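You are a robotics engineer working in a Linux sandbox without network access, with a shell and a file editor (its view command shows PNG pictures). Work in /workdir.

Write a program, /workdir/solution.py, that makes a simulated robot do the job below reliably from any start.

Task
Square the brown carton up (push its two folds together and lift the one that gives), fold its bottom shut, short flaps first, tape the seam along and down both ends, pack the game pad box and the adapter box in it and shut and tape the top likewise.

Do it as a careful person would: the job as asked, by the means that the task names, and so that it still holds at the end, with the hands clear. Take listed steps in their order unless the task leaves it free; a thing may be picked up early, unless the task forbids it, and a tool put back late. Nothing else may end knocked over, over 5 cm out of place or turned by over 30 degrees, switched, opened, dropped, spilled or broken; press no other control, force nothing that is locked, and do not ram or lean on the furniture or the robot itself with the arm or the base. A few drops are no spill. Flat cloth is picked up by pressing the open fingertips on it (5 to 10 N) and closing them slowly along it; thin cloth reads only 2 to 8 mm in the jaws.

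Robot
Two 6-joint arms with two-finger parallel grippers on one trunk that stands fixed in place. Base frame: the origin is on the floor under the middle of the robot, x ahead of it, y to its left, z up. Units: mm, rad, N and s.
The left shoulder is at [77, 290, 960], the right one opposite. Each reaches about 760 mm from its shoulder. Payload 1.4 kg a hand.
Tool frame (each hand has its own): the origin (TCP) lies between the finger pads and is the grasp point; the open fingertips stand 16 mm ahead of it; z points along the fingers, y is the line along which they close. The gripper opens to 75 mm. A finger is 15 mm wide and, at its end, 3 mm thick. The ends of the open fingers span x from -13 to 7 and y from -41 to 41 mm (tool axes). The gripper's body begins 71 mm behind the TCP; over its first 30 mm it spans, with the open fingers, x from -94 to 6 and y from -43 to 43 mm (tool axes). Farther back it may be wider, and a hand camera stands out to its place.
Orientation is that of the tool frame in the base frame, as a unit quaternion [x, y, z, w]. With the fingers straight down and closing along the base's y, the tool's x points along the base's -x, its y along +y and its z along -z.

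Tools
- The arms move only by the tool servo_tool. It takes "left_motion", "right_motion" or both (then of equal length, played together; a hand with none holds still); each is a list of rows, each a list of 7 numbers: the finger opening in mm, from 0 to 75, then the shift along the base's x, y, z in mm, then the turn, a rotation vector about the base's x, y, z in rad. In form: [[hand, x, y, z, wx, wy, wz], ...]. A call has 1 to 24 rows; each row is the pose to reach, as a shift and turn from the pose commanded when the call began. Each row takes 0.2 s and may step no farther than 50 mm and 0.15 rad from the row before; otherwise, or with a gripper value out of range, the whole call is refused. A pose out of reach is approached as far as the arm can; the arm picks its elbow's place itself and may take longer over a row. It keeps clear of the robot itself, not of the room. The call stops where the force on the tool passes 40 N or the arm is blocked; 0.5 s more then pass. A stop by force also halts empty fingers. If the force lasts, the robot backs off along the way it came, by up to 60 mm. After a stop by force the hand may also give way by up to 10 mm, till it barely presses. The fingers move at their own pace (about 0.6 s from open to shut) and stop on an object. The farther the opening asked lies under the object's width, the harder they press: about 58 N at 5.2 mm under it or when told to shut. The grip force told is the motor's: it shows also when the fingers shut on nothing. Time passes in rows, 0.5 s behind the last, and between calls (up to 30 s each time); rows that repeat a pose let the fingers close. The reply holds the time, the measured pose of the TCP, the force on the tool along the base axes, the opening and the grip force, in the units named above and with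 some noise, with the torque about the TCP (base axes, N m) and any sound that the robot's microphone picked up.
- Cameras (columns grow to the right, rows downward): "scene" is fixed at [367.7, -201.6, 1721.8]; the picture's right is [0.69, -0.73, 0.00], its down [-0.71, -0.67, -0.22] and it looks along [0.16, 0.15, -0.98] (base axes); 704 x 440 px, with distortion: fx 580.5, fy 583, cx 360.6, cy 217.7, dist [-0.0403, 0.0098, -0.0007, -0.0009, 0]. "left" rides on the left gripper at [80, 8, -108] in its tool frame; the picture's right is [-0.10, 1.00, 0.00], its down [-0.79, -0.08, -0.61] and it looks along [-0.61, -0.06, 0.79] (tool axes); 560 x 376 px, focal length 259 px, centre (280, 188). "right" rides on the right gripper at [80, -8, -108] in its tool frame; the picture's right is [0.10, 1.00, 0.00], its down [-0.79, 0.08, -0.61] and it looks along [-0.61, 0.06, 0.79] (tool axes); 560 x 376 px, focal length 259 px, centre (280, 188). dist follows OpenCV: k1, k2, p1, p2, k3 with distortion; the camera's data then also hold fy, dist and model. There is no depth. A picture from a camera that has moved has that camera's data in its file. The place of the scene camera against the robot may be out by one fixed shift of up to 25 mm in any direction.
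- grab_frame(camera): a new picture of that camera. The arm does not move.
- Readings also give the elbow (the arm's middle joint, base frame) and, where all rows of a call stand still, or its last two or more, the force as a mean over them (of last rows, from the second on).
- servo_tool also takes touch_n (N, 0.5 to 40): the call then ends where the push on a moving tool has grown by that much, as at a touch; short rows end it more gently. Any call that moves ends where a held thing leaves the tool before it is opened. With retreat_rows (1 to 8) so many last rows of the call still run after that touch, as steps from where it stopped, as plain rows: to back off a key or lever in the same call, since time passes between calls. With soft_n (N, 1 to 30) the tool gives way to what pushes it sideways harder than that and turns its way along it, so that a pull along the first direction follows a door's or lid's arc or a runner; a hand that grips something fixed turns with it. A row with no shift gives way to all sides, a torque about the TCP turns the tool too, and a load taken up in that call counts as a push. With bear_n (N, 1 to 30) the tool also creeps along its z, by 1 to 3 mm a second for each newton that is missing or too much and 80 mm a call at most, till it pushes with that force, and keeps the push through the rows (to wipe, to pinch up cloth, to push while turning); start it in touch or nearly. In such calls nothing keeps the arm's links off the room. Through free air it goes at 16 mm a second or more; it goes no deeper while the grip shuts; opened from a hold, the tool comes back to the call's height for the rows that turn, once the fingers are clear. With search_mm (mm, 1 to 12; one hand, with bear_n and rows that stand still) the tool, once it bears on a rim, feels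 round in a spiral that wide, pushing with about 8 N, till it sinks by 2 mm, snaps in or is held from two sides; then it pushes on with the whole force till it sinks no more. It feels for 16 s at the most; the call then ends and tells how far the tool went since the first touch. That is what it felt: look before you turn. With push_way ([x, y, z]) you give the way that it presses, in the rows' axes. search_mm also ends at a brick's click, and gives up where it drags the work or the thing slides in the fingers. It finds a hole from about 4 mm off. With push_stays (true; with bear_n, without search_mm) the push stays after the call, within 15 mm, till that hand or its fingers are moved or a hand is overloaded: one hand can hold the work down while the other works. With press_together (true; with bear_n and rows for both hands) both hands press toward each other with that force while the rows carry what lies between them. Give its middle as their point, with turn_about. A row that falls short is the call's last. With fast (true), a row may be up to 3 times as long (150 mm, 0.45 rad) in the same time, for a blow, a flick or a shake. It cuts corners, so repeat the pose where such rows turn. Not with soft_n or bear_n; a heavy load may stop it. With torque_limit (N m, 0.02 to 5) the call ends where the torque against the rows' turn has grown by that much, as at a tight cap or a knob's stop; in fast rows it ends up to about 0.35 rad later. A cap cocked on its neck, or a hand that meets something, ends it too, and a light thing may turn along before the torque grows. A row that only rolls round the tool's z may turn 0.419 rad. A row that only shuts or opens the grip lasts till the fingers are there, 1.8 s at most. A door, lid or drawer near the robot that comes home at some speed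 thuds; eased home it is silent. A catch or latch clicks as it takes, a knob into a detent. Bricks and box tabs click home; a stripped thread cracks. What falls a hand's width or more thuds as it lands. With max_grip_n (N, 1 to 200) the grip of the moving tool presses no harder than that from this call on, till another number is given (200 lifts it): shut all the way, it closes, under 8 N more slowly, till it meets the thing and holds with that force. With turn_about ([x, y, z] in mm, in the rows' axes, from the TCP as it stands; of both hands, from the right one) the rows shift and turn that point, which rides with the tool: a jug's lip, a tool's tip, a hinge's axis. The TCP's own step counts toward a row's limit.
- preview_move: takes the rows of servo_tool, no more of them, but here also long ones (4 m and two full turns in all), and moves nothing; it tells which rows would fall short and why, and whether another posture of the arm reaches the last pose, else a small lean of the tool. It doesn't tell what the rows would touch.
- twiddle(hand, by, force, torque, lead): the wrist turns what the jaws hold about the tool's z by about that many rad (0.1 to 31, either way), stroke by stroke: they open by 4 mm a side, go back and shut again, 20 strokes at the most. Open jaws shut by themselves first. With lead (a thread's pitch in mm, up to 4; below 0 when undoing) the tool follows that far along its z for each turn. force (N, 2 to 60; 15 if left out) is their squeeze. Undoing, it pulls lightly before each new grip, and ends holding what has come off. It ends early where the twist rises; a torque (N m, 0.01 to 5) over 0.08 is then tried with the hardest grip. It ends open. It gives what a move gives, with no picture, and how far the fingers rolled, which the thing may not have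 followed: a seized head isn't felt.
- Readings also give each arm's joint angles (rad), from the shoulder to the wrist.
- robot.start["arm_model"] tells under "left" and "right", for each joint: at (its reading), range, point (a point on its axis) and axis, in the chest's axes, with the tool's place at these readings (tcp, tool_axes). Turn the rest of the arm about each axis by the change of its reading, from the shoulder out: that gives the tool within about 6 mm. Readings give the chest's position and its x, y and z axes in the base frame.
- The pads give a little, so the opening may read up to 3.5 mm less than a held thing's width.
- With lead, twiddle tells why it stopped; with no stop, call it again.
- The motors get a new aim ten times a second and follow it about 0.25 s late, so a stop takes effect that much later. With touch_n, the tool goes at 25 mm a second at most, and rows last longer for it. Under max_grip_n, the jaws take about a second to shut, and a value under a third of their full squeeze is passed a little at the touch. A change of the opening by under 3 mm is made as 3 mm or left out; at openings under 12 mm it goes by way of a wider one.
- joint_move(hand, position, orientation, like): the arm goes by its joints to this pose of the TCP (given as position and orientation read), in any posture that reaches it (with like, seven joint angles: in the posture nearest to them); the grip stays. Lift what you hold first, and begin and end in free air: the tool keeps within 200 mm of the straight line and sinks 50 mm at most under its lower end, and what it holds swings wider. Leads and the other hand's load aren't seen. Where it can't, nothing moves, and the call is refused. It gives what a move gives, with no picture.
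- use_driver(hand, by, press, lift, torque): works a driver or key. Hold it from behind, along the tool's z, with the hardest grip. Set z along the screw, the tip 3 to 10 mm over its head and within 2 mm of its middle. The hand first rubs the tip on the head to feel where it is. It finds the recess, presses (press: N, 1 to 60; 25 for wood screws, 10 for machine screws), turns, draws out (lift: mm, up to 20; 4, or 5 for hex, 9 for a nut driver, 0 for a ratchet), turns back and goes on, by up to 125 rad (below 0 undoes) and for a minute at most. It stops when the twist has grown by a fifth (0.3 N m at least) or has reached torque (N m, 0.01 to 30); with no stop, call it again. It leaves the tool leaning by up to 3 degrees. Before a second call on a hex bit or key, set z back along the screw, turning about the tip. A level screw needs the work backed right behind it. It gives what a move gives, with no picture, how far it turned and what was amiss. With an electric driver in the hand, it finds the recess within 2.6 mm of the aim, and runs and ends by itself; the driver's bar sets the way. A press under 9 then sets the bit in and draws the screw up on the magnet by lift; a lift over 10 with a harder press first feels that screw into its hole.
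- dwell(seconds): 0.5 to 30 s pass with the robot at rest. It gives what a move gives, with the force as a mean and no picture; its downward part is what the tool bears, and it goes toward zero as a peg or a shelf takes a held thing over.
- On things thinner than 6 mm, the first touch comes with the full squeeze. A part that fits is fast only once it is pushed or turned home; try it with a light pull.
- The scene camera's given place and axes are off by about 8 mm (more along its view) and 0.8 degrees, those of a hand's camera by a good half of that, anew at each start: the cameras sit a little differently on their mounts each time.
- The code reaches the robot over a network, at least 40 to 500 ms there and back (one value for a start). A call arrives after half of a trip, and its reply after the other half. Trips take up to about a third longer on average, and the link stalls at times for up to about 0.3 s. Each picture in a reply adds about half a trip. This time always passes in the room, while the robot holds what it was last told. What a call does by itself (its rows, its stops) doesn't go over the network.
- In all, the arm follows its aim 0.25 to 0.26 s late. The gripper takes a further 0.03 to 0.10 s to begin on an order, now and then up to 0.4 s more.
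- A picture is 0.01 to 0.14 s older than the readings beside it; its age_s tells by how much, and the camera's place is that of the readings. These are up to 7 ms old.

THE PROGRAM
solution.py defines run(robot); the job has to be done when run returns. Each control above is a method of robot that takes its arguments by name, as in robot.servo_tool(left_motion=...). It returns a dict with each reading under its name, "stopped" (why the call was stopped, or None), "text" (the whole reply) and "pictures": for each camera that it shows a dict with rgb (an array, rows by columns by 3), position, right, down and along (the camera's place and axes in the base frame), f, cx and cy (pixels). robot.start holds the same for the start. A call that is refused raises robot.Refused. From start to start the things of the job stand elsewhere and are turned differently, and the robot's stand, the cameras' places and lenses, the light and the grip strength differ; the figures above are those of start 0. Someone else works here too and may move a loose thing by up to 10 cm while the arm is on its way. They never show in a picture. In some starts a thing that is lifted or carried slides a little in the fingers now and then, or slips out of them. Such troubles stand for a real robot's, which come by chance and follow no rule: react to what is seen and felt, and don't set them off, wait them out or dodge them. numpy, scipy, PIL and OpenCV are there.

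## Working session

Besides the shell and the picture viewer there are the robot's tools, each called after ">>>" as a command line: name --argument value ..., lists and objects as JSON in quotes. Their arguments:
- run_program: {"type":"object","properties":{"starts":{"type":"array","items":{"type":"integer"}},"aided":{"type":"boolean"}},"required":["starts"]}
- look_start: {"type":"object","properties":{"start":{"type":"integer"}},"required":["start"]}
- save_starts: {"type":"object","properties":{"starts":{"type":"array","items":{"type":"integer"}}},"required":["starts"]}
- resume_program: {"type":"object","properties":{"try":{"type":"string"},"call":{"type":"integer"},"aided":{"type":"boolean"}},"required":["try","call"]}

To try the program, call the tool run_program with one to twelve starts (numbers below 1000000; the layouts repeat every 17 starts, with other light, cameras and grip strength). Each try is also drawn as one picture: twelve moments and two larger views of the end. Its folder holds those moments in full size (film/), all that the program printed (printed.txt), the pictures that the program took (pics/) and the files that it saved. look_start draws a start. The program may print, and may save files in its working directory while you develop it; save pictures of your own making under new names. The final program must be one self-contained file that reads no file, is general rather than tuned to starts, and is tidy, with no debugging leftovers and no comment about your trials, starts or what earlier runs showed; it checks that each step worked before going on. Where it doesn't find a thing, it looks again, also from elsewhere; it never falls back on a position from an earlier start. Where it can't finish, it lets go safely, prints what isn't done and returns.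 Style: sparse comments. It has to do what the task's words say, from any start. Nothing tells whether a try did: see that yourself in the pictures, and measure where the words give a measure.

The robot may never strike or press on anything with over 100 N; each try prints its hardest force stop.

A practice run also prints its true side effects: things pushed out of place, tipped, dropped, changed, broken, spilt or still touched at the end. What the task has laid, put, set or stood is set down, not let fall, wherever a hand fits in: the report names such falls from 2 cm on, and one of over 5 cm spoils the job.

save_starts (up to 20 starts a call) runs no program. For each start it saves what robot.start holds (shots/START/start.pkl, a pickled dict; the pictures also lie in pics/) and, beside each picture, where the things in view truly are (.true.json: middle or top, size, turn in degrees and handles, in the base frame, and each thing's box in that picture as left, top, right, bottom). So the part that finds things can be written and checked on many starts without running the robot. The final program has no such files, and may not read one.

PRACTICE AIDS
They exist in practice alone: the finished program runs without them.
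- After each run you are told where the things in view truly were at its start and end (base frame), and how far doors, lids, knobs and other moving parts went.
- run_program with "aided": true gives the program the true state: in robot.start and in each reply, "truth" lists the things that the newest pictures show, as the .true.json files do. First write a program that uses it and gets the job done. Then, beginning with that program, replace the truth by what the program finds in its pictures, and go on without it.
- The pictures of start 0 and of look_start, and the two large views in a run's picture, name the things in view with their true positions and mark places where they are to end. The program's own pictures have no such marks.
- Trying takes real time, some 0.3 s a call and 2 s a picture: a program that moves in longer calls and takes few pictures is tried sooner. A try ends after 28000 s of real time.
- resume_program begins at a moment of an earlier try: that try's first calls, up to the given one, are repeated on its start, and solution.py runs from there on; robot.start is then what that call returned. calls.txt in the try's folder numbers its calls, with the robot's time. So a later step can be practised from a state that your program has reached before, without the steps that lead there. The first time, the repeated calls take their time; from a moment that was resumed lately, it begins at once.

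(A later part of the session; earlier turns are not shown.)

```bash
cd /workdir; cat prog/3_see.py prog/4_things.py prog/5_job.py
```

```text
# ---------------------------------------------------------------- pictures

GREY, TABLE, CARD, BLUE, GREEN, TAPE, RED, UNSEEN = range(8)
TINTS = np.array([(0, -0.03), (-0.43, -0.2), (0.2, -0.35), (-0.55, 0.5), (-0.74, -0.46), (0.4, -0.8), (0.85, -0.05)],
                 np.float32)


def tints(rgb):
    """Log red and log blue over green, freed of the camera's colour cast, and the green itself."""
    logs = np.log(cv2.GaussianBlur(rgb.astype(np.float32), (0, 0), 0.7) + 4)
    tint = logs[..., [0, 2]] - logs[..., [1]]
    good = (rgb.max(2) < 245) & (rgb.max(2) > 25)
    count = np.histogram2d(*tint[good].T, 200, [[-1, 1], [-1, 1]])[0]
    count = np.log1p(cv2.GaussianBlur(count, (0, 0), 2.5))
    score = 0
    for kind, weight in ((GREY, 1), (TABLE, 1), (CARD, 0.7)):
        i, j = np.round(TINTS[kind] * 100).astype(int) + 65
        score = score + weight * count[i:i + 71, j:j + 71]
    cast = (np.array(np.unravel_index(score.argmax(), score.shape)) - 35) / 100
    return tint - cast.astype(np.float32), np.exp(logs[..., 1])


class View:
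    """A picture with its camera's place: `told` as the robot gives it, `T` as it truly is."""

    def __init__(self, camera, picture):
        self.camera = camera
        axes = np.c_[picture["right"], picture["down"], picture["along"]]
        self.told = self.T = pose(picture["position"], Rotation.from_matrix(axes).as_matrix())
        self.f = vec(picture["f"], picture.get("fy", picture["f"]))
        self.centre = vec(picture["cx"], picture["cy"]) - 0.5
        self.dist = np.array(picture.get("dist", np.zeros(5)), float)
        self.tint, self.light = tints(picture["rgb"])
        self.kind = ((self.tint[:, :, None] - TINTS) ** 2).sum(-1).argmin(-1).astype(np.uint8)

    def project(self, points, T=None):
        T = self.T if T is None else T
        p = (np.asarray(points, float) - T[:3, 3]) @ T[:3, :3]
        x, y = np.moveaxis(np.clip(p[..., :2] / np.maximum(p[..., 2:], 1), -30, 30), -1, 0)
        k1, k2, p1, p2, k3 = self.dist
        r = np.minimum(x * x + y * y, 1)
        s = 1 + r * (k1 + r * (k2 + r * k3))
        return np.stack([x * s + 2 * p1 * x * y + p2 * (r + 2 * x * x),
                         y * s + p1 * (r + 2 * y * y) + 2 * p2 * x * y], -1) * self.f + self.centre

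    def kinds(self, points):
        """The kind of colour in which each point of a two-dimensional array shows."""
        return sample(self.kind, self.project(points), UNSEEN)

    def cover(self, blocks, T=None):
        mask = np.zeros(self.kind.shape, np.uint8)
        for corners in self.project(blocks, T):
            cv2.fillConvexPoly(mask, cv2.convexHull(np.round(corners * 16).astype(np.int32)), 1, shift=4)
        return mask


def sample(image, pixels, outside=0, smooth=False):
    p = np.asarray(pixels, np.float32)
    return cv2.remap(image, p[..., 0], p[..., 1], cv2.INTER_LINEAR if smooth else cv2.INTER_NEAREST,
                     borderMode=cv2.BORDER_CONSTANT, borderValue=outside)


def between(blocks, corner, t):
    points = blocks.reshape(-1, 3)
    return points[corner[:, 0]] * (1 - t[:, None]) + points[corner[:, 1]] * t[:, None]


def outline(view, T, blocks, inside, outside, reach, spacing=5.0):
    """Pairs points on the blocks' outline with the nearest place where the inside colours meet the outside ones."""
    pixels = view.project(blocks, T)
    ends = pixels[:, EDGES].reshape(-1, 2, 2)
    count = (np.minimum(np.linalg.norm(ends[:, 1] - ends[:, 0], axis=1), 1500) // spacing).astype(int)
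    edge = np.repeat(np.arange(len(ends)), count)
    if not len(edge):
        return None
    t = np.concatenate([(np.arange(n) + 0.5) / n for n in count if n])
    corner = (edge // len(EDGES) * 8)[:, None] + EDGES[edge % len(EDGES)]
    p = view.project(between(blocks, corner, t), T)
    normal = (ends[edge, 1] - ends[edge, 0])[:, ::-1] * (1, -1)
    normal /= np.linalg.norm(normal, axis=1, keepdims=True)
    normal *= np.sign(((p - pixels.mean(1)[edge // len(EDGES)]) * normal).sum(1) + 1e-6)[:, None]
    free = sample(view.cover(blocks, T), p[:, None] + vec(1.3, 4, 8)[:, None] * normal[:, None], 1).max(1) == 0
    if not free.any():
        return None
    corner, t, p, normal = corner[free], t[free], p[free], normal[free]
    steps = np.arange(-reach - 4, reach + 4.1, 0.5)
    line = p[:, None] + steps[:, None] * normal[:, None]
    kind, tint = sample(view.kind, line, UNSEEN), sample(view.tint, line, smooth=True)
    n = len(steps) - 17
    inner, outer = np.isin(kind, inside), np.isin(kind, outside)
    light = sample(view.light, line, 1, smooth=True)[..., None]
    colour = light * np.exp(tint)
    way = tint[:, 14:14 + n] - tint[:, 3:3 + n]
    middle = np.log((colour[:, 14:14 + n] + colour[:, 3:3 + n]) / (light[:, 14:14 + n] + light[:, 3:3 + n]))
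    before, after = (((tint[:, k:k + n] - middle) * way).sum(-1) for k in (8, 9))
    hit = (before < 0) & (after >= 0) & inner[:, 3:3 + n] & outer[:, 14:14 + n]
    found = hit.any(1)
    i = np.where(hit, abs(steps[8:8 + n]), 1e9).argmin(1)[found]
    a, b = before[found, i], after[found, i]
    seen = p[found] + (steps[i + 8] + 0.5 * a / (a - b))[:, None] * normal[found]
    return corner[found], t[found], normal[found], seen


def fit(model, guess, spread, reaches=(14, 7, 3, 2)):
    """Fits the numbers that model() turns into (view, camera pose, blocks, inside, outside) items. Returns them,
    their uncertainty and each item's count of matching outline points."""
    guess, spread = np.array(guess, float), np.array(spread, float)
    u = np.zeros(len(guess))
    for reach in reaches:
        pairs = [outline(*item, reach) for item in model(guess + u * spread)]

        def misses(u):
            return [((view.project(between(blocks, *pair[:2]), T) - pair[3]) * pair[2]).sum(1) if pair else np.zeros(0)
                    for (view, T, blocks, _, _), pair in zip(model(guess + u * spread), pairs)]

        for _ in range(2):
            r = np.concatenate(misses(u))
            J = np.array([np.concatenate(misses(u + d)) - r for d in 1e-3 * np.eye(len(u))]).T / 1e-3
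            weight = 0.2 / (1 + (r / max(0.25 * reach, 0.8)) ** 2)
            H = J.T * weight @ J + np.eye(len(u))
            u = u - np.linalg.solve(H, J.T @ (weight * r) + u)
    unsure = np.sqrt(np.diag(np.linalg.inv(H))) * spread
    return guess + u * spread, unsure, np.array([(abs(r) < 1.6).sum() for r in misses(u)])


def search(views, marks, guess, reach, steps):
    """The (x, y, yaw) on a grid round the guess at which the marks show their colours best, and how well."""
    xs, ys, yaws = (g + np.arange(-(r // s), r // s + 1) * s for g, r, s in zip(guess, reach, steps))
    spots, each = np.array([(x, y, 0) for x in xs for y in ys]), np.arange(len(marks))
    best = -np.inf, None, None
    for yaw in yaws:
        points = spots[:, None] + at(placed(0, 0, yaw), marks[:, :3])
        worth = np.array([marks[each, 3 + view.kinds(points)].mean(1) for view in views])
        away = np.linalg.norm((np.c_[spots[:, :2], [yaw] * len(spots)] - guess) / np.maximum(reach, 1), axis=1)
        score = worth.mean(0) - 0.02 * away
        k = score.argmax()
        best = max(best, (score[k], worth[:, k].max(), (*spots[k, :2], yaw)))
    return np.array(best[2]), best[1]


def marks_on(blocks, count, *colours):
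    """Points on the blocks, each with what it is worth to see it in each kind of colour."""
    chosen = np.array(blocks)[np.arange(count) % len(blocks)]
    share = 0.5 + 0.47 * np.sin(np.random.default_rng(0).uniform(-1.6, 1.6, (count, 1, 3)))
    worth = np.full(8, -0.4)
    worth[[TABLE, GREY, UNSEEN]] = -1, 0, 0
    worth[list(colours)] = 1
    return np.c_[chosen[:, 0] + (share @ (chosen[:, [4, 2, 1]] - chosen[:, :1]))[:, 0], np.tile(worth, (count, 1))]


class TableMap:
    """Where the table's top has been seen, in cells of 4 mm."""
    XS, YS = np.arange(60, 1100, 4.0), np.arange(-860, 640, 4.0)

    def __init__(self, views):
        cells = np.stack(np.meshgrid(self.XS, self.YS, TABLE_Z), -1)[:, :, 0]
        self.bare = sum((view.kinds(cells) == TABLE).astype(int) for view in views) >= 2
        xs, ys = self.XS[self.bare.sum(0) > 60], self.YS[self.bare.sum(1) > 45]
        if not len(xs) or not len(ys):
            raise Failed("the table is not to be seen")
        self.near, self.right, self.left = xs[0], ys[0], ys[-1]

    def kinds(self, points):
        return sample(np.where(self.bare, TABLE, GREY).astype(np.uint8), (points[..., :2] - (self.XS[0], self.YS[0])) / 4)


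# ---------------------------------------------------------------- things

def disc(x, y, radius, low, high, count=10):
    half = radius * math.tan(math.pi / 2 / count)
    return np.array([at(placed(x, y, 180 * k / count, 0), span((-radius, -half, low), (radius, half, high)))
                     for k in range(count)])


class Thing:
    """Stands at `place` (x, y, yaw); `shape` holds further numbers of its looks, known to within `doubt`."""
    shape = doubt = np.zeros(0)
    UNSURE, STRAY = (2, 2, 3), 0.33

    def __init__(self, name, place):
        self.name, self.place, self.on_table = name, vec(*place), True

    @property
    def T(self):
        return placed(*self.place)

    def blocks(self):
        return at(self.T, self.hull())

    def locate(self, views, reach=(130, 130, 30)):
        """Looks for it at its last place, then round it. Returns whether it is there."""
        place = self.place

        def model(p):
            return [(view, view.T, at(placed(*p[:3]), blocks), inside, outside)
                    for blocks, inside, outside in self.parts(p[3:]) for view in views]

        for widely in (False, True):
            if widely:
                place, _ = search(views, self.marks(self.shape), place, reach, (10, 10, 6))
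                place, _ = search(views, self.marks(self.shape), place, (8, 8, 6), (4, 4, 2))
            p, unsure, matches = fit(model, np.r_[place, self.shape], np.r_[12, 12, 6, self.doubt])
            marks = self.marks(p[3:])
            points = at(placed(*p[:3]), marks[None, :, :3])
            worth = np.array([marks[np.arange(len(marks)), 3 + view.kinds(points)[0]] for view in views])
            shown, wrong = (worth > 0).mean(1).max(), (worth == -1).sum() / max((worth != 0).sum(), 1)
            found = shown > 0.25 and wrong < self.STRAY and matches.sum() >= 25 and (unsure[:3] < self.UNSURE).all()
            log('   locate', self.name, [v.camera for v in views], found, p, 'shown', shown, 'wrong', wrong, 'unsure', unsure, matches.sum())
            if found:
                self.place, self.shape = p[:3], p[3:]
                return True
        return False


class Box(Thing):
    def __init__(self, name, place, size, colour):
        super().__init__(name, place)
        self.size, self.colour = vec(*size), colour

    def top(self, low, high):
        return span((*low, 1), (*high, 1.005)) * self.size

    def hull(self):
        return span((-0.5, -0.5, 0), (0.5, 0.5, 1))[None] * self.size

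    def parts(self, shape):
        return [(self.hull(), [self.colour], [TABLE, CARD]),
                (self.top((-0.4, -0.41), (0.4, 0.41))[None], [GREY], [self.colour, TABLE])]

    def marks(self, shape):
        ends = [self.top((0.42 * s, -0.5), (0.49 * s, 0.5)) for s in (-1, 1)]
        return np.vstack([marks_on(ends, 30, self.colour), marks_on([self.top((-0.37, -0.36), (0.37, 0.36))], 20, GREY)])


class Gun(Thing):
    """The tape gun on its side: x runs from the handle to the head, and the roller lays tape toward -y."""
    ROLLER, MIDDLE, WEIGHT = vec(140, -50.5, 29), vec(8, -8, 29), 4.6
    HANDLE = span((-152, -29.5, 15), (-26, -6.5, 43))[None]
    BALLS = np.array([(-135, -18, 29, 22), (-95, -18, 29, 22), (36.5, 8.5, 29, 58), (95, -30, 29, 36), (130, -40, 29, 34)])
    grip = None

    def hull(self):
        return np.concatenate([[span((-153, -30, 0), (0, -6, 46)), span((70, -63, 0), (153, -10, 56))],
                               disc(36.5, 8.5, 54, 0, 58, 4)])

    def parts(self, shape):
        return [(self.HANDLE, [RED], [TABLE]), (disc(36.5, 8.5, 53.5, 5, 53), [TAPE, CARD], [TABLE]),
                (disc(36.5, 8.5, 36, 52.8, 53), [RED], [TAPE, CARD]), (disc(139, -51, 11.5, 5, 53, 4), [GREY], [TABLE])]

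    def marks(self, shape):
        ring = [at(placed(36.5, 8.5, yaw, 0), span((39, -6, 52), (51, 6, 53))) for yaw in range(0, 360, 20)]
        return np.vstack([marks_on(self.HANDLE, 24, RED), marks_on(disc(36.5, 8.5, 32, 52, 53), 20, RED),
                          marks_on(ring, 18, TAPE)])


class Leaflet(Thing):
    """The standing card behind the work, about the middle of its front edge."""

    def hull(self):
        return np.array([block(vec(0, -210, 0), vec(96, 0, 265), 420 * Y, vec(150, 0, -54))])

    def marks(self):
        before = [span((-20, -205, 0), (-2, 205, 0))] + [span((0, 213 * s, 0), (25, 235 * s, 0)) for s in (-1, 1)]
        return np.vstack([marks_on(before[:1] * 3 + before, 60, TABLE),
                          marks_on([span((2, -205, 0), (20, 205, 0)), span((2, -205, 0), (150, 205, 0))], 60, GREY)])


def carton_panels(square=90.0, up=(0, 0, 0, 0), down=0):
    """Walls and flaps about the tube's middle; the upper flaps' angles in the order -x, -y, +x, +y."""
    c, s = 80 * cos(square), 80 * sin(square)
    folds = [vec(-s, 110 + c, 0), vec(-s, c - 110, 0), vec(s, -110 - c, 0), vec(s, 110 - c, 0)]
    panels = []
    for k in range(4):
        a, b, half = folds[k], folds[(k + 1) % 4], (51, 47)[k % 2]
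        e = unit(b - a)
        n, over = vec(e[1], -e[0], 0), 3 * (k % 2) * e
        panels.append(block(a - over - half * Z, b - a + 2 * over, 3 * n, 2 * half * Z))
        for end, angle in ((Z, up[k]), (-Z, down)):
            face = n * cos(angle) + end * sin(angle)
            panels.append(block(a + 3 * e + 1.5 * (n - face) + half * end, b - a - 6 * e, 3 * face,
                                80 * (end * cos(angle) - n * sin(angle))))
    return np.array(panels)


LYING, ON_LEGS, UPRIGHT = range(3)
NEAR, RIGHT, FAR, LEFT = 1, 2, 3, 4


class Carton(Thing):
    """Its shape is the angle of its walls and those of the four upper flaps. Lying, it is placed by the middle of
    the wall that it lies on, and the tube runs along x; standing, its seam runs along y."""
    UNSURE, STRAY = (3.5, 4.5, 2), 0.1

    def __init__(self, place):
        super().__init__("carton", place)
        self.stance, self.shape, self.doubt = LYING, vec(2, 0, 0, 0, 0), vec(0.1, 0.1, 0.1, 0.1, 0.1)

    def panels(self, shape):
        if self.stance == LYING:
            return at(pose((0, -80 * cos(shape[0]), 3 + 80 * sin(shape[0])), np.c_[Z, Y, -X]), carton_panels(shape[0]))
        return carton_panels(shape[0], shape[1:], 90 * (self.stance == UPRIGHT)) + (self.height - 47) * Z

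    @property
    def height(self):
        return 99.5 if self.stance == UPRIGHT else 178.0

    @property
    def mouth(self):
        """The middle of the mouth, level with the creases of the short flaps."""
        return placed(*self.place, TABLE_Z + self.height)

    def hull(self):
        return self.panels(self.shape)

    def parts(self, shape):
        return [(self.panels(shape), [CARD, TAPE], [TABLE])]

    def marks(self, shape):
        return marks_on(self.panels(shape), 200, CARD, TAPE)


# ---------------------------------------------------------------- the workplace

PARK = {"left": tip_at(vec(230, 290, 990), pointing(0, 85)), "right": tip_at(vec(200, -400, 990), pointing(-20, 85))}
SCENE_SPREAD = np.r_[16, 16, 22, np.radians([0.8, 0.8, 0.8])]
CAMERA = {h: vec(80, 8 * SIDE[h], -108) for h in HANDS}
CLEAR_SIGHT = unit((-0.3, 0, 0.95))


class Job:
    """The robot, what it knows of the things on the table, and its ways of finding them."""

    def __init__(self, robot):
        self.robot, self.arms, self.scene_errors = robot, Arms(robot), np.zeros(6)
        self.left, self.right = self.arms.left, self.arms.right
        self.carton, self.gun = Carton((420, -80, 0)), Gun("tape gun", (430, -490, 0))
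        self.boxes = [Box("game pad box", (440, 170, 0), (135, 56, 40), BLUE),
                      Box("adapter box", (440, 230, 0), (90, 55, 50), GREEN)]
        self.edge, self.gun_home = None, None
        self.room = np.array([span((0, -900, 0), (900, 900, 810)), span((0, 385, 0), (900, 900, 2000)),
                              span((520, -500, 0), (900, 250, 1020))])

    def blocks(self, *but):
        things = [thing for thing in (self.carton, self.gun, *self.boxes) if thing.on_table and thing not in but]
        return np.concatenate([self.room] + [thing.blocks() for thing in things])

    def travel(self, grip=None, **goals):
        self.arms.travel(self.blocks(), grip, **goals)

    def look(self, camera):
        view = View(camera, self.arms.take(self.robot.grab_frame(camera=camera))["pictures"][camera])
        if camera in HANDS:
            view.posture, view.mount = self.arms[camera].posture(), inv(self.arms[camera].read) @ view.told
        view.T = self.camera_pose(view)
        return view

    def camera_pose(self, view, errors=None):
        if view.camera == "scene":
            return nudged(view.told, self.scene_errors if errors is None else errors)
        arm = self.arms[view.camera]
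        errors = arm.errors if errors is None else errors
        return nudged(arm.true(view.posture, errors) @ view.mount, errors[9:])

    def viewpoints(self, hand, target, near, far, count):
        """Free poses, as (joint angles, pose), from which the hand's camera sees the target beside the fingers."""
        arm, chance, blocks, found = self.arms[hand], self.arms.chance, self.blocks(), []
        for _ in range(max(60 * count, 3000)):
            R = pointing(chance.uniform(-140, 140), chance.uniform(20, 115)) @ rot(Z * chance.uniform(-2.2, 2.2))
            sight = R @ unit(CLEAR_SIGHT + Y * chance.uniform(-0.25, 0.25))
            T = pose(target - sight * chance.uniform(near, far) - R @ CAMERA[hand], R)
            if sight[2] < -0.5 and arm.margin(T) > 0.15:
                q = joints_for(hand, T)
                if self.arms.room(hand, q, blocks, 75).min() > 25:
                    found.append((q, T))
                    if len(found) == count:
                        break
        return found

    def find(self, thing, *hands, reach=(130, 130, 30)):
        """Looks for a thing from above and, if need be, moves these hands out of the way and looks with them."""
        if thing.locate([self.look("scene")], reach):
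            return
        for h in hands * 3:
            for _, T in self.viewpoints(h, thing.blocks().mean((0, 1)), 300, 420, 1):
                self.travel(**{h: T})
            found = thing.locate([self.look(h), self.look("scene")], reach)
            self.travel(**{h: PARK[h]})
            if found:
                return
            reach = np.maximum(reach, (200, 200, 48))
        raise Failed(f"the {thing.name} is not to be found")

    def approach(self, thing, goals, grip, cameras=("scene",)):
        """Brings the hands to the poses that goals() gives for the thing's place, anew if it is moved meanwhile."""
        for _ in range(4):
            before, poses = thing.place, goals()
            self.travel(grip, **poses)
            if not thing.locate([self.look(camera) for camera in cameras]):
                self.travel(**{h: PARK[h] for h in poses})
                self.find(thing, *poses)
            elif np.linalg.norm((thing.place - before) * (1, 1, 2)) < 12:
                return
        raise Failed(f"the {thing.name} does not stay in its place")

    def easiest(self, options, ways, *but, width=60, cost=lambda *option: 0):
        """The option whose ways (lists of poses, by hand) leave the arms enough room at the least cost."""
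        blocks, best = self.blocks(self.carton, *but)[1:], (np.inf, None)
        for option in sorted(options, key=lambda option: cost(*option)):
            if cost(*option) >= best[0]:
                break
            ease = min(self.arms.ease(h, poses, blocks, width) for h, poses in ways(*option).items())
            best = min(best, (cost(*option) + max(0.12 - ease, 0) + 5 * max(0.03 - ease, 0), option), key=lambda b: b[0])
        log('   easiest', best[1], best[0] - cost(*best[1]))
        return best[1]

    def calibrate(self):
        """Learns the errors of the arms and the cameras from many views of the flat carton. Returns the views."""
        self.travel(**PARK)
        views, flat = [self.look("scene")], self.carton.hull()
        self.carton.place, _ = search(views, self.carton.marks(self.carton.shape), self.carton.place, (220, 200, 50), (12, 12, 5))
        for h in HANDS:
            choice = self.viewpoints(h, at(self.carton.T, (0, -80, 0)), 280, 400, 200)
            picked = choice[:1]
            while len(picked) < min(10, len(choice)):
                picked.append(max(choice, key=lambda c: min(
                    np.linalg.norm((c[0] - q) * (1.5, 1.5, 1.5, 1, 1, 0.5)) for q, _ in picked)))
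            for _, T in sorted(picked, key=lambda c: c[0][5] * SIDE[h]):
                self.travel(**{h: T})
                views.append(self.look(h))
            self.travel(**{h: PARK[h]})
        views.append(self.look("scene"))
        parts = {"scene": slice(3, 9), "left": slice(9, 24), "right": slice(24, 39)}

        def model(p):
            blocks = at(placed(*p[:3]), flat)
            return [(v, self.camera_pose(v, p[parts[v.camera]]), blocks, [CARD], [TABLE]) for v in views]

        p, _, matches = fit(model, np.r_[self.carton.place, np.zeros(6), Arm.USUAL, Arm.USUAL],
                            np.r_[40, 40, 10, SCENE_SPREAD, Arm.SPREAD, Arm.SPREAD], (45, 30, 14, 7, 3, 2, 2))
        log('calibrated', p[:3], matches)
        if min(matches[0], matches[-1]) < max(80, 0.75 * max(matches[0], matches[-1])) or (matches < 35).sum() > 5:
            return None
        self.scene_errors, self.left.errors, self.right.errors = (p[part] for part in parts.values())
        self.carton.place = p[:3]
        for view in views:
            view.T = self.camera_pose(view)
        return views

    def survey(self):
        for thing in (self.gun, *self.boxes):
            thing.on_table = False
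        views = self.calibrate() or self.calibrate() or self.calibrate()
        if not views:
            raise Failed("the flat carton is not to be found")
        table, leaflet = TableMap(views), Leaflet("leaflet", (680, -130, 0))
        leaflet.place, worth = search([table], leaflet.marks(), leaflet.place, (176, 176, 30), (8, 8, 3))
        if worth < 0.6:
            leaflet.place = vec(table.near + 380, -130, 0)
        self.edge = table.near
        room = [span((table.near, table.right, 0), (1200, table.left, TABLE_Z)),
                span((-300, table.left - 10, 0), (1200, 900, 2000)), *leaflet.blocks()]
        for thing, hand in ((self.gun, "right"), *((box, "left") for box in self.boxes)):
            self.find(thing, hand, reach=(200, 170, 42))
            thing.on_table = True
        self.room = np.array(room)
        log('room', table.near, table.left, table.right, leaflet.place, worth)

    def clearance(self, points, *but):
        """How far these points stay from all that stands on the table."""
        return distances(points, self.blocks(*but)[1:])
```

```bash
cd /workdir; cat prog/6_square.py prog/7_flaps.py
```

```text
# ---------------------------------------------------------------- squaring up

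LEFT_FOLD, RIGHT_FOLD = 111.0, -273.4


def leaning(F, y, z, lean, back=0.0):
    """Shut fingers on the middle line of the lying carton's walls, with the hand leaning to the left and back."""
    return F @ tip_at(vec(0, y, z), spin(Y, -back) @ aim((0, -sin(lean), -cos(lean)), -X))


def dragged(start, goal, share):
    """The flat carton's pose on its way from one place to another, turning about its middle."""
    middle = pose((0, -80, 0))
    return blend(placed(*start) @ middle, placed(*goal) @ middle, share) @ inv(middle)


def flat_place(job):
    """The place where the flat carton leaves the hands room at both folds, or None if it lies well enough."""
    now, blocks = job.carton.place, job.blocks(job.carton)[1:]
    rim = np.array([(x, y, 6) for x in np.linspace(-131, 131, 11) for y in np.linspace(-273, 113, 16)
                    if abs(x) > 130 or abs(y + 80) > 190])
    hands = [(leaning(np.eye(4), LEFT_FOLD + 16, 0, 28), "left"), (leaning(np.eye(4), RIGHT_FOLD - 15, 0, 8), "right")]
    balls = np.vstack([np.c_[at(T, hand_balls(h, 0)[:, :3]), hand_balls(h, 0)[:, 3]] for T, h in hands])
    least = min(distances(at(job.carton.T, rim), blocks).min() - 1, 6)
    best_x = max(435, job.edge + 115)

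    def cost(place):
        T = placed(*place)
        tight = np.maximum(0, [12 - distances(at(T, rim), blocks).min(),
                               4 - (distances(at(T, balls[:, :3]), blocks) - balls[:, 3]).min(),
                               job.edge + 25 - at(T, [(-51, 113, 0), (-51, -273, 0)])[:, 0].min(),
                               place[2] - (place[0] - 420) / 4])
        way = min(distances(at(dragged(now, place, t), rim), blocks).min() for t in (0.1, 0.3, 0.5, 0.75))
        return 8 * tight.sum() + 4 * max(least - way, 0) + np.linalg.norm((place - (best_x, -80, -2)) * (0.8, 0.3, 2))

    best = min((vec(*p) for p in product(best_x + np.arange(-40, 31, 10), range(-150, 11, 10), range(-14, 11, 4))), key=cost)
    log('flat place', now, cost(now), best, cost(best))
    return best if cost(now) > cost(best) + 22 else None


def drag(job, goal):
    """Drags the flat carton under two fingertips."""
    arms, carton, holds = job.arms, job.carton, {}

    def on(h, share, z, x, y, roll, lean):
        R = leaned(h, tip_at(at(carton.T, (x, y, 0)), pointing(roll, 90)), lean)[:3, :3]
        return tip_at(at(dragged(carton.place, goal, share), (x, y, z)), R)

    def pressing(h, share, z, press, pull=0.0):
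        T, ahead = (on(h, t, z, *holds[h]) for t in (share, share + 0.01))
        way = (ahead - T)[:3, 3]
        return loaded(h, T, (pull * way / max(np.linalg.norm(way), 0.2) - press * Z, TIP))

    def above():
        for h, ys in (("left", (65, 30, -5)), ("right", (-225, -190))):
            spots = [(x, y) for x in (0, -35, 35, -85, 85) for y in ys
                     if min(at(T, (x, y, 0))[0] for T in (carton.T, placed(*goal))) > job.edge + 25]
            holds[h] = job.easiest(
                [(*spot, roll, lean) for spot in spots or [(85, ys[0])] for roll in (0, -45, 45, -90, 90) for lean in (0, 7, 14)],
                lambda *hold: {h: [on(h, t, z, *hold) for t in (0, 1) for z in (6, 70)]}, width=0,
                cost=lambda x, y, roll, lean: (abs(x) + abs(y - ys[0]) + abs(roll) / 4 + 2 * lean) / 2000)
        return {h: on(h, 0, 70, *holds[h]) for h in HANDS}

    job.approach(carton, above, {h: 0 for h in HANDS})
    arms.go(step=10, rest=1, **{h: [pressing(h, 0, *p) for p in ((20, 0), (8, 4), (6, 8))] for h in HANDS})
    arms.go(step=7, turn=0.04, rest=2, **{h: [pressing(h, t, 6, 8, 2) for t in np.linspace(0, 1, 5)] for h in HANDS})
    arms.go(step=10, **{h: [pressing(h, 1, *p) for p in ((6, 4), (20, 0), (70, 0))] for h in HANDS})
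    carton.place = goal


def lay_straight(job):
    for _ in range(4):
        job.find(job.carton, *HANDS)
        goal = flat_place(job) if job.carton.shape[0] < 8 else None
        if goal is None:
            return
        drag(job, goal)


def square_up(job):
    """Pushes the two folds together, lifts the right one, and bends the walls so far that they spring back square."""
    arms, carton = job.arms, job.carton
    job.find(carton, *HANDS)
    first = carton.shape[0] if carton.shape[0] > 6 else 0
    touch = {"left": vec(0, LEFT_FOLD, 0), "right": vec(0, RIGHT_FOLD, 0)}

    def across(angle):
        return unit((0, 220 + 160 * cos(angle), -160 * sin(angle)))

    def slid(angle):
        return np.interp(angle, (max(55, first), max(100, first + 15)), (0, np.clip(-170 - carton.place[1], -150, 0)))

    def left(angle, force=0.0, off=(0, 0, 0)):
        _, y, z = touch["left"] + off + vec(0, slid(angle), np.interp(angle, (30, 50), (1, 14)))
        y += np.interp(angle, (30, 50, 90, 115), (0, -6, 4, 12))
        T = leaning(carton.T, y, z, np.interp(angle, (50, 115), (28, 55)))
        return loaded("left", T, (carton.T[:3, :3] @ vec(0, -force * across(angle)[1], -force * (angle < 35) / 5), TIP))

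    def right(angle, force=0.0, off=(0, 0, 0)):
        r, c, s = np.interp(angle, (30, 90), (163, 152)), cos(angle), sin(angle)
        lift = r * s - 5 * max(c, 0) * (angle > 0) + np.interp(angle, (90, 170), (0, 6))
        _, y, z = touch["right"] + off + vec(0, slid(angle) + 163 - r * c - 3 * s, lift)
        push = force * across(angle) if angle <= 115 else vec(0, 1.5, -force)
        T = leaning(carton.T, y, z, np.interp(angle, (40, 115), (8, 38)), np.interp(angle, (40, 100), (0, 14)))
        return loaded("right", T, (carton.T[:3, :3] @ push, TIP))

    def apart(z, y=16.0):
        return {"left": left(first, 0, (0, y + first / 9, z)), "right": right(first, 0, (0, -y, z))}

    def tips():
        return {h: at(inv(carton.T), arms[h].tip) for h in HANDS}

    job.approach(carton, lambda: apart(90 if first < 45 else 50), {h: 0 for h in HANDS})
    arms.go(**apart(15))
    if not first:
        arms.go(step=5, rest=2, **apart(-14))
        touch = {h: touch[h] + np.clip(tip - touch[h], -5, 5) * Z for h, tip in tips().items()}
        arms.go(step=5, rest=1, left=left(0, 0, (0, 16, -4)), right=right(0, 0, (0, -15, 0)))
        arms.go(step=3, rest=2, left=left(0, 0, (0, -6, -4)), right=right(0, 0, (0, 8, 0)))
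        touch = {h: touch[h] + np.clip(tip - touch[h], -5, 5) * Y for h, tip in tips().items()}
        log('folds', *touch.values())
    else:
        arms.go(step=5, **apart(0, 6))
    for stage in (((2, 6), (2, 10), (8, 22), (15, 18)), ((22, 12), (30, 7), (45, 5.5), (55, 4)),
                  ((65, 4), (75, 4), (90, 4), (100, 4), (115, 4))):
        stage = [step for step in stage if step[0] > first]
        if stage:
            arms.go(left=[left(*step) for step in stage], right=[right(*step) for step in stage], step=10, rest=2)
            log('  arc', stage[-1], *tips().values())
    arms.go(right=right(116, 8), step=10, rest=2)
    held = tips()["left"][1] - 12 - LEFT_FOLD
    arms.go(left=[shifted(arms.left.now, carton.T[:3, :3] @ vec(0, 25, 40)), leaning(carton.T, held + 230, 170, 45)])
    arms.go(right=[right(125, 7), right(135, 6), right(150, 5)], step=10)
    log('  over', *tips().values())
    arms.wait(10)
    arms.go(right=[right(*step) for step in ((135, 1), (120, 1), (105, 0), (100, 0))]
            + [right(100, 0, (0, -55, 0)), right(100, 0, (0, -100, 60))], step=10)
    carton.place, carton.shape[0] = np.r_[at(carton.T, (0, held, 0))[:2], carton.place[2]], 90
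    carton.doubt = vec(15, 0.1, 0.1, 0.1, 0.1)
    job.travel(left=PARK["left"])
    job.find(carton, "left")


# ---------------------------------------------------------------- moving the carton by a flap

def pinching(crease, heading, pitch, side, twist, out=56):
    """Fingers on both faces of a flap; they point along the heading and down by the pitch, at its crease."""
    z = vec(cos(heading) * cos(pitch), sin(heading) * cos(pitch), -sin(pitch))
    return pose(crease - out * z, aim(z, side * vec(-sin(heading), cos(heading), 0)) @ spin(Y, twist))


def work_place(job, x, yaw, inset, ways=None):
    """The place near this x where the standing carton has room to turn, stays `inset` behind the table's edge, and
    lets the hands go these ways."""
    ring = np.array([(140 * cos(a), 140 * sin(a), TABLE_Z + 20) for a in range(0, 360, 12)])
    blocks = job.blocks(job.carton)[1:]

    @cache
    def cost(*p):
        return (math.dist(p, (x, -80)) + 4 * max(job.edge + inset - p[0], 0)
                + 3 * max(15 - distances(ring + (*p, 0), blocks).min(), 0)) / 1000

    places = list(product(range(370, 480, 5), range(-150, -40, 5)))
    if ways is None:
        return vec(*min(places, key=lambda p: cost(*p)), yaw)
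    return vec(*job.easiest(places, lambda *p: ways(placed(*p, yaw, TABLE_Z + job.carton.height)), cost=cost), yaw)


def stand_up(job):
    """Takes the lying tube by its upper near flap and tips it onto its far end."""
    arms, carton, plan = job.arms, job.carton, []

    def way(x, y, heading, twist):
        top = vec(0, -80 * cos(carton.shape[0]), 1.5 + 80 * sin(carton.shape[0]))
        start = np.r_[at(carton.T, top)[:2], carton.place[2]]

        def tipped(angle, lift, pitch=None):
            *middle, yaw = start + min(angle / 70, 1) * (vec(x, y, heading) - start)
            C = placed(*middle, yaw, TABLE_Z + 131 * sin(angle) + 83 * cos(angle) + lift) @ pose(R=spin(Y, angle))
            return pinching(at(C, top - 51 * X), yaw, pitch or angle + 3, -1, twist, 54)

        steps = [(0, 0, 10), *((angle, 20) for angle in range(10, 71, 10)), (84, 12), (84, -2)]
        poses = [tipped(*step) for step in steps]
        away = shifted(leaned("right", poses[-1], 22), 62 * Z + spin(Z, heading) @ (8 * X))
        return {"right": [shifted(backed(poses[0], 48), 100 * Z), backed(poses[0], 48), *poses, away]}

    def before():
        plan[:] = job.easiest(product(max(job.edge + 130, 405) + vec(0, 20), (-200, -170, -140), (38, 45, 52), (10, 15, 20, 25)),
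                              way, cost=lambda x, y, heading, twist: (heading + abs(twist - 15) - y / 10) / 2000)
        return {"right": way(*plan)["right"][0]}

    job.approach(carton, before, {"right": 60}, ("scene", "right"))
    poses = way(*plan)["right"]
    arms.go(right=poses[1:3], step=10, rest=1)
    pinch(job)
    arms.go(right=[loaded("right", T, (Z, 60 * Z)) for T in poses[3:-2]], step=12, turn=0.07)
    arms.go(right=poses[-2], step=5, rest=2)
    arms.fingers(right=45)
    arms.go(right=poses[-1], step=10)
    carton.stance, carton.place, carton.doubt = ON_LEGS, vec(*plan[:3]), vec(4, 3, 3, 5, 3)
    job.find(carton, "left")


def pinch(job):
    job.arms.fingers(right=0, options={"max_grip_n": 200})
    log('  width', job.right.width)
    if not 1.2 < job.right.width < 8:
        raise Failed("the flap is not between the fingers")


def over_flap(T):
    """The way up from a pinch on a standing flap."""
    return [T, shifted(leaned("right", T, 6), 28 * Z), shifted(leaned("right", T, 15), 58 * Z)]


def carry(job, goal, within=14):
    """Moves the standing carton to this place by its near long flap, in as many goes as the wrist needs."""
    arms, carton, plan = job.arms, job.carton, []
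    lift = 6 if carton.stance == ON_LEGS else 2

    def held(share, side, twist, z=0.0):
        x, y, yaw = carton.place + share * (goal - carton.place)
        crease = at(placed(x, y, yaw, TABLE_Z + carton.height + 4 + z), (-81.5, 80 * cos(carton.shape[0]), 0))
        return pinching(crease, yaw, 87, side, twist)

    def way(share, side, twist):
        return {"right": [*over_flap(held(0, side, twist))[::-1],
                          *(held(t * share, side, twist, lift) for t in (0, 0.33, 0.67, 1)),
                          *over_flap(held(share, side, twist))]}

    def above():
        plan[:] = job.easiest(product((1, 0.8, 0.6, 0.45, 0.3), (-1, 1), range(-25, 26, 5)), way,
                              cost=lambda share, side, twist: 0.3 * (1 - share) + abs(twist) / 3000)
        return {"right": way(*plan)["right"][0]}

    for _ in range(5):
        job.find(carton, "left")
        if np.linalg.norm((carton.place - goal) * (1, 0.6, 2.5)) < within:
            return
        job.approach(carton, above, {"right": 45})
        poses = way(*plan)["right"]
        log('carry', carton.place, goal, plan)
        arms.go(right=poses[1:3], step=10, rest=1)
        pinch(job)
        arms.go(right=poses[3:-2], step=7, turn=0.06, rest=2)
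        arms.fingers(right=36)
        arms.go(right=poses[-2:], step=12)
        carton.place = carton.place + plan[0] * (goal - carton.place)
    raise Failed("the carton does not get to its place")


# ---------------------------------------------------------------- folding the flaps

def on_short_flap(C, hand, angle, off=0.0, force=0.0, x=0.0):
    out = Y * SIDE[hand]
    along, normal = Z * cos(angle) - out * sin(angle), out * cos(angle) + Z * sin(angle)
    R = pointing(-90 * SIDE[hand], np.interp(angle, (0, 90, 135), (42, 50, 62)))
    T = C @ tip_at(x * X + 110 * out + 55 * along + (6 + off) * normal, R)
    return loaded(hand, T, (-force * C[:3, :3] @ normal, TIP))


def push_short_flaps(job, grip, left_x, left_end):
    """Pushes both short flaps in at once, so far that they spring back level, and leaves the hands on them."""
    arms, carton, x = job.arms, job.carton, {"left": left_x, "right": 0}
    carry(job, work_place(job, 400, -7, 100))
    job.approach(carton, lambda: {h: on_short_flap(carton.mouth, h, 0, 40, 0, x[h]) for h in HANDS}, grip)
    C, end = carton.mouth, {"left": left_end, "right": 152}
    arms.go(rest=1, **{h: on_short_flap(C, h, 0, 12, 0, x[h]) for h in HANDS})
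    steps = [(3, 1), (10, 1), *((angle, 3) for angle in range(20, 141, 10)), (152, 4)]
    arms.go(step=6, **{h: [on_short_flap(C, h, min(angle, end[h]), 0, force, x[h]) for angle, force in steps] for h in HANDS})
    log('short', *(at(inv(C), arms[h].tip) for h in HANDS))
    arms.wait(9)
    carton.shape[[RIGHT, LEFT]] = 86
    return C


def off_short_flap(C, hand):
    return [on_short_flap(C, hand, angle) for angle in (130, 110, 90, 70)] + [on_short_flap(C, hand, 60, 50)]


def fold_bottom_short_flaps(job):
    C = push_short_flaps(job, {h: 75 for h in HANDS}, 0, 152)
    job.arms.go(step=8, **{h: off_short_flap(C, h) for h in HANDS})
    job.travel(left=PARK["left"])
    job.find(job.carton, "left")


def fold_top_short_flaps(job):
    """The boxes keep the left flap from being bent far enough, so it is held down till the far long flap catches it."""
    arms, carton = job.arms, job.carton
    C = push_short_flaps(job, {"left": 0, "right": 75}, -25, 105)
    holding = loaded("left", C @ tip_at(vec(-30, 66, 0), pointing(-90, 38)), (-4 * Z, TIP))
    arms.go(step=8, rest=1, left=holding, right=off_short_flap(C, "right"))
    arms.go(right=shifted(arms.right.aim, vec(0, -50, 70)))

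    def tucking(angle, twist, out=56):
        return pinching(at(carton.mouth, (81.5, -62, 4)), carton.place[2], 90 - angle, -1, twist, out)

    twist, = job.easiest([(t,) for t in range(-35, -9, 5)], lambda t: {"right": [tucking(0, t, 112), tucking(0, t), tucking(54, t)]},
                         cost=lambda t: abs(t + 20) / 1000)
    job.approach(carton, lambda: {"right": tucking(0, twist, 112)}, {"right": 40})
    arms.go(right=tucking(0, twist), step=10, rest=1)
    pinch(job)
    arms.go(step=5, turn=0.04, right=[loaded("right", tucking(angle, twist), (-3 * Z, np.zeros(3)), torque=-0.5 * C[:3, 1])
                                      for angle in (15, 30, 42, 54)])
    arms.wait(5)
    arms.go(right=tucking(31, twist), step=5, turn=0.05, rest=1)
    arms.fingers(right=30)
    arms.go(right=tucking(29, twist, 115), step=10)
    arms.go(left=[backed(arms.left.aim, 20), shifted(backed(arms.left.aim, 60), 20 * Z)], step=10)
    carton.shape[FAR] = 29
    job.travel(left=PARK["left"])
    job.find(carton, "left")


class LongFlap:
    """The far flap with the left hand's shut fingers, or the near one with the right hand's open fingers, at
    `along` on the seam."""

    def __init__(self, C, hand, along, pitches):
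        self.hand, self.out, self.pitches = hand, C[:3, 0] * SIDE[hand], pitches
        self.crease = at(C, (80 * SIDE[hand], along, 4))
        self.heading = math.degrees(math.atan2(C[1, 0], C[0, 0])) + (-140 if hand == "left" else 0)

    def normal(self, angle):
        return self.out * cos(angle) + Z * sin(angle)

    def touch(self, angle, radius, off=0.0, force=0.0, push=None):
        tip = self.crease + radius * self.normal(angle + 90) + (8 + off) * self.normal(angle)
        T = tip_at(tip, pointing(self.heading, np.interp(angle, (10, 70), self.pitches)))
        return loaded(self.hand, T, (-force * self.normal(angle if push is None else push), TIP))

    def read(self, arms):
        """The flap's angle and the fingertips' distance from its crease."""
        d = arms[self.hand].tip - self.crease
        radius = math.sqrt(max((d @ self.out) ** 2 + d[2] ** 2 - 64, 1))
        return math.degrees(math.atan2(-d @ self.out, d[2]) + math.atan2(8, radius)), radius


def fold(arms, flap, back, height, angle):
    """Folds a long flap down in small steps, while the other hand backs the carton at this height."""
    force, radius, home, backing = 4.2, 58, flap.crease, at(back.touch(0, height, -1), TIP)
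    for _ in range(18):
        push = max(angle, 0) + 3
        sideways = force * cos(push)
        arms.go(step=8, **{flap.hand: flap.touch(min(angle + 11, 88), 58 + np.clip((58 - radius) / 2, -8, 8), 0, force, push),
                           back.hand: back.touch(0, height, -1, max(sideways - 0.25 * force * sin(push), 0))})
        give = (arms[back.hand].tip - backing) @ back.out
        flap.crease = home - flap.out * (max(give, -4) + 0.9 * sideways)
        angle, radius = flap.read(arms)
        force = np.clip(-arms[flap.hand].exerted() @ flap.normal(angle), 4.8, 9)
        log('   fold', flap.hand, angle, radius, force, give)
        if angle > 78:
            flap.crease = home - flap.out * max(give, -4)
            arms.go(step=8, rest=2, **{flap.hand: flap.touch(90, 56, 0, 9), back.hand: back.touch(0, height, 6)})
            return
    raise Failed("a long flap does not fold")


def straddling(C, z=0.0, force=0.0, x=0.0, y=75.0):
    """The left hand's open fingers on both long flaps."""
    return loaded("left", C @ tip_at(vec(x, y, 13 + z), pointing(-90, 52)), (-force * Z, TIP))


def fold_long_flaps(job):
    """Folds the far flap, then the near one, and ends with the left hand holding both shut."""
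    arms, carton = job.arms, job.carton
    first = carton.shape[FAR] if carton.shape[FAR] > 15 else -4

    def sides(along, right_pitches):
        return LongFlap(carton.mouth, "left", along, (30, 40)), LongFlap(carton.mouth, "right", along, right_pitches)

    def beside():
        far, near = sides(0, (40, 40))
        return {"left": far.touch(0, 60, 30), "right": near.touch(0, 40, 35)}

    job.approach(carton, beside, {"left": 0, "right": 75})
    far, near = sides(0, (40, 40))
    height = 24 if carton.shape[NEAR] < 15 else -6
    arms.go(step=8, left=[far.touch(0, 58, 12), far.touch(first, 58, 5)], right=[near.touch(0, height, 10), near.touch(0, height, 1)])
    fold(arms, far, near, height, first)
    arms.wait(6)
    arms.go(step=10, left=[far.touch(70, 58, 5), far.touch(45, 58, 20), far.touch(10, 40, 30)], right=near.touch(0, 40, 35))
    carton.shape[FAR] = 52

    first = carton.shape[NEAR] if carton.shape[NEAR] > 15 else -4

    def beside_end():
        far, near = sides(-50, (76, 66))
        return {"left": far.touch(0, 10, 30), "right": near.touch(0, 70, 30)}

    job.approach(carton, beside_end, {})
    far, near = sides(-50, (76, 66))
    arms.go(step=8, left=[far.touch(0, -6, 10), far.touch(0, -6, 1)], right=[near.touch(0, 58, 14), near.touch(first, 58, 8)])
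    fold(arms, near, far, -6, first)
    carton.shape[NEAR] = 90
    arms.go(left=shifted(far.touch(0, 20, 25), 50 * Y))

    job.approach(carton, lambda: {"left": straddling(carton.mouth, 75)}, {"left": 75})
    C = carton.mouth
    arms.go(step=7, rest=2, left=[straddling(C, *step) for step in ((45, 0, -3), (25, 3, -6), (5, 6, -6), (0, 10, -4), (0, 16, -2))])
    log('straddle', at(inv(C), arms.left.tip))
    if at(inv(C), arms.left.tip)[2] > 24:
        raise Failed("the long flaps do not lie flat")
    arms.go(step=10, right=[near.touch(90, 56), near.touch(90, 56, 50)])
    carton.shape[[NEAR, FAR]] = 90
```

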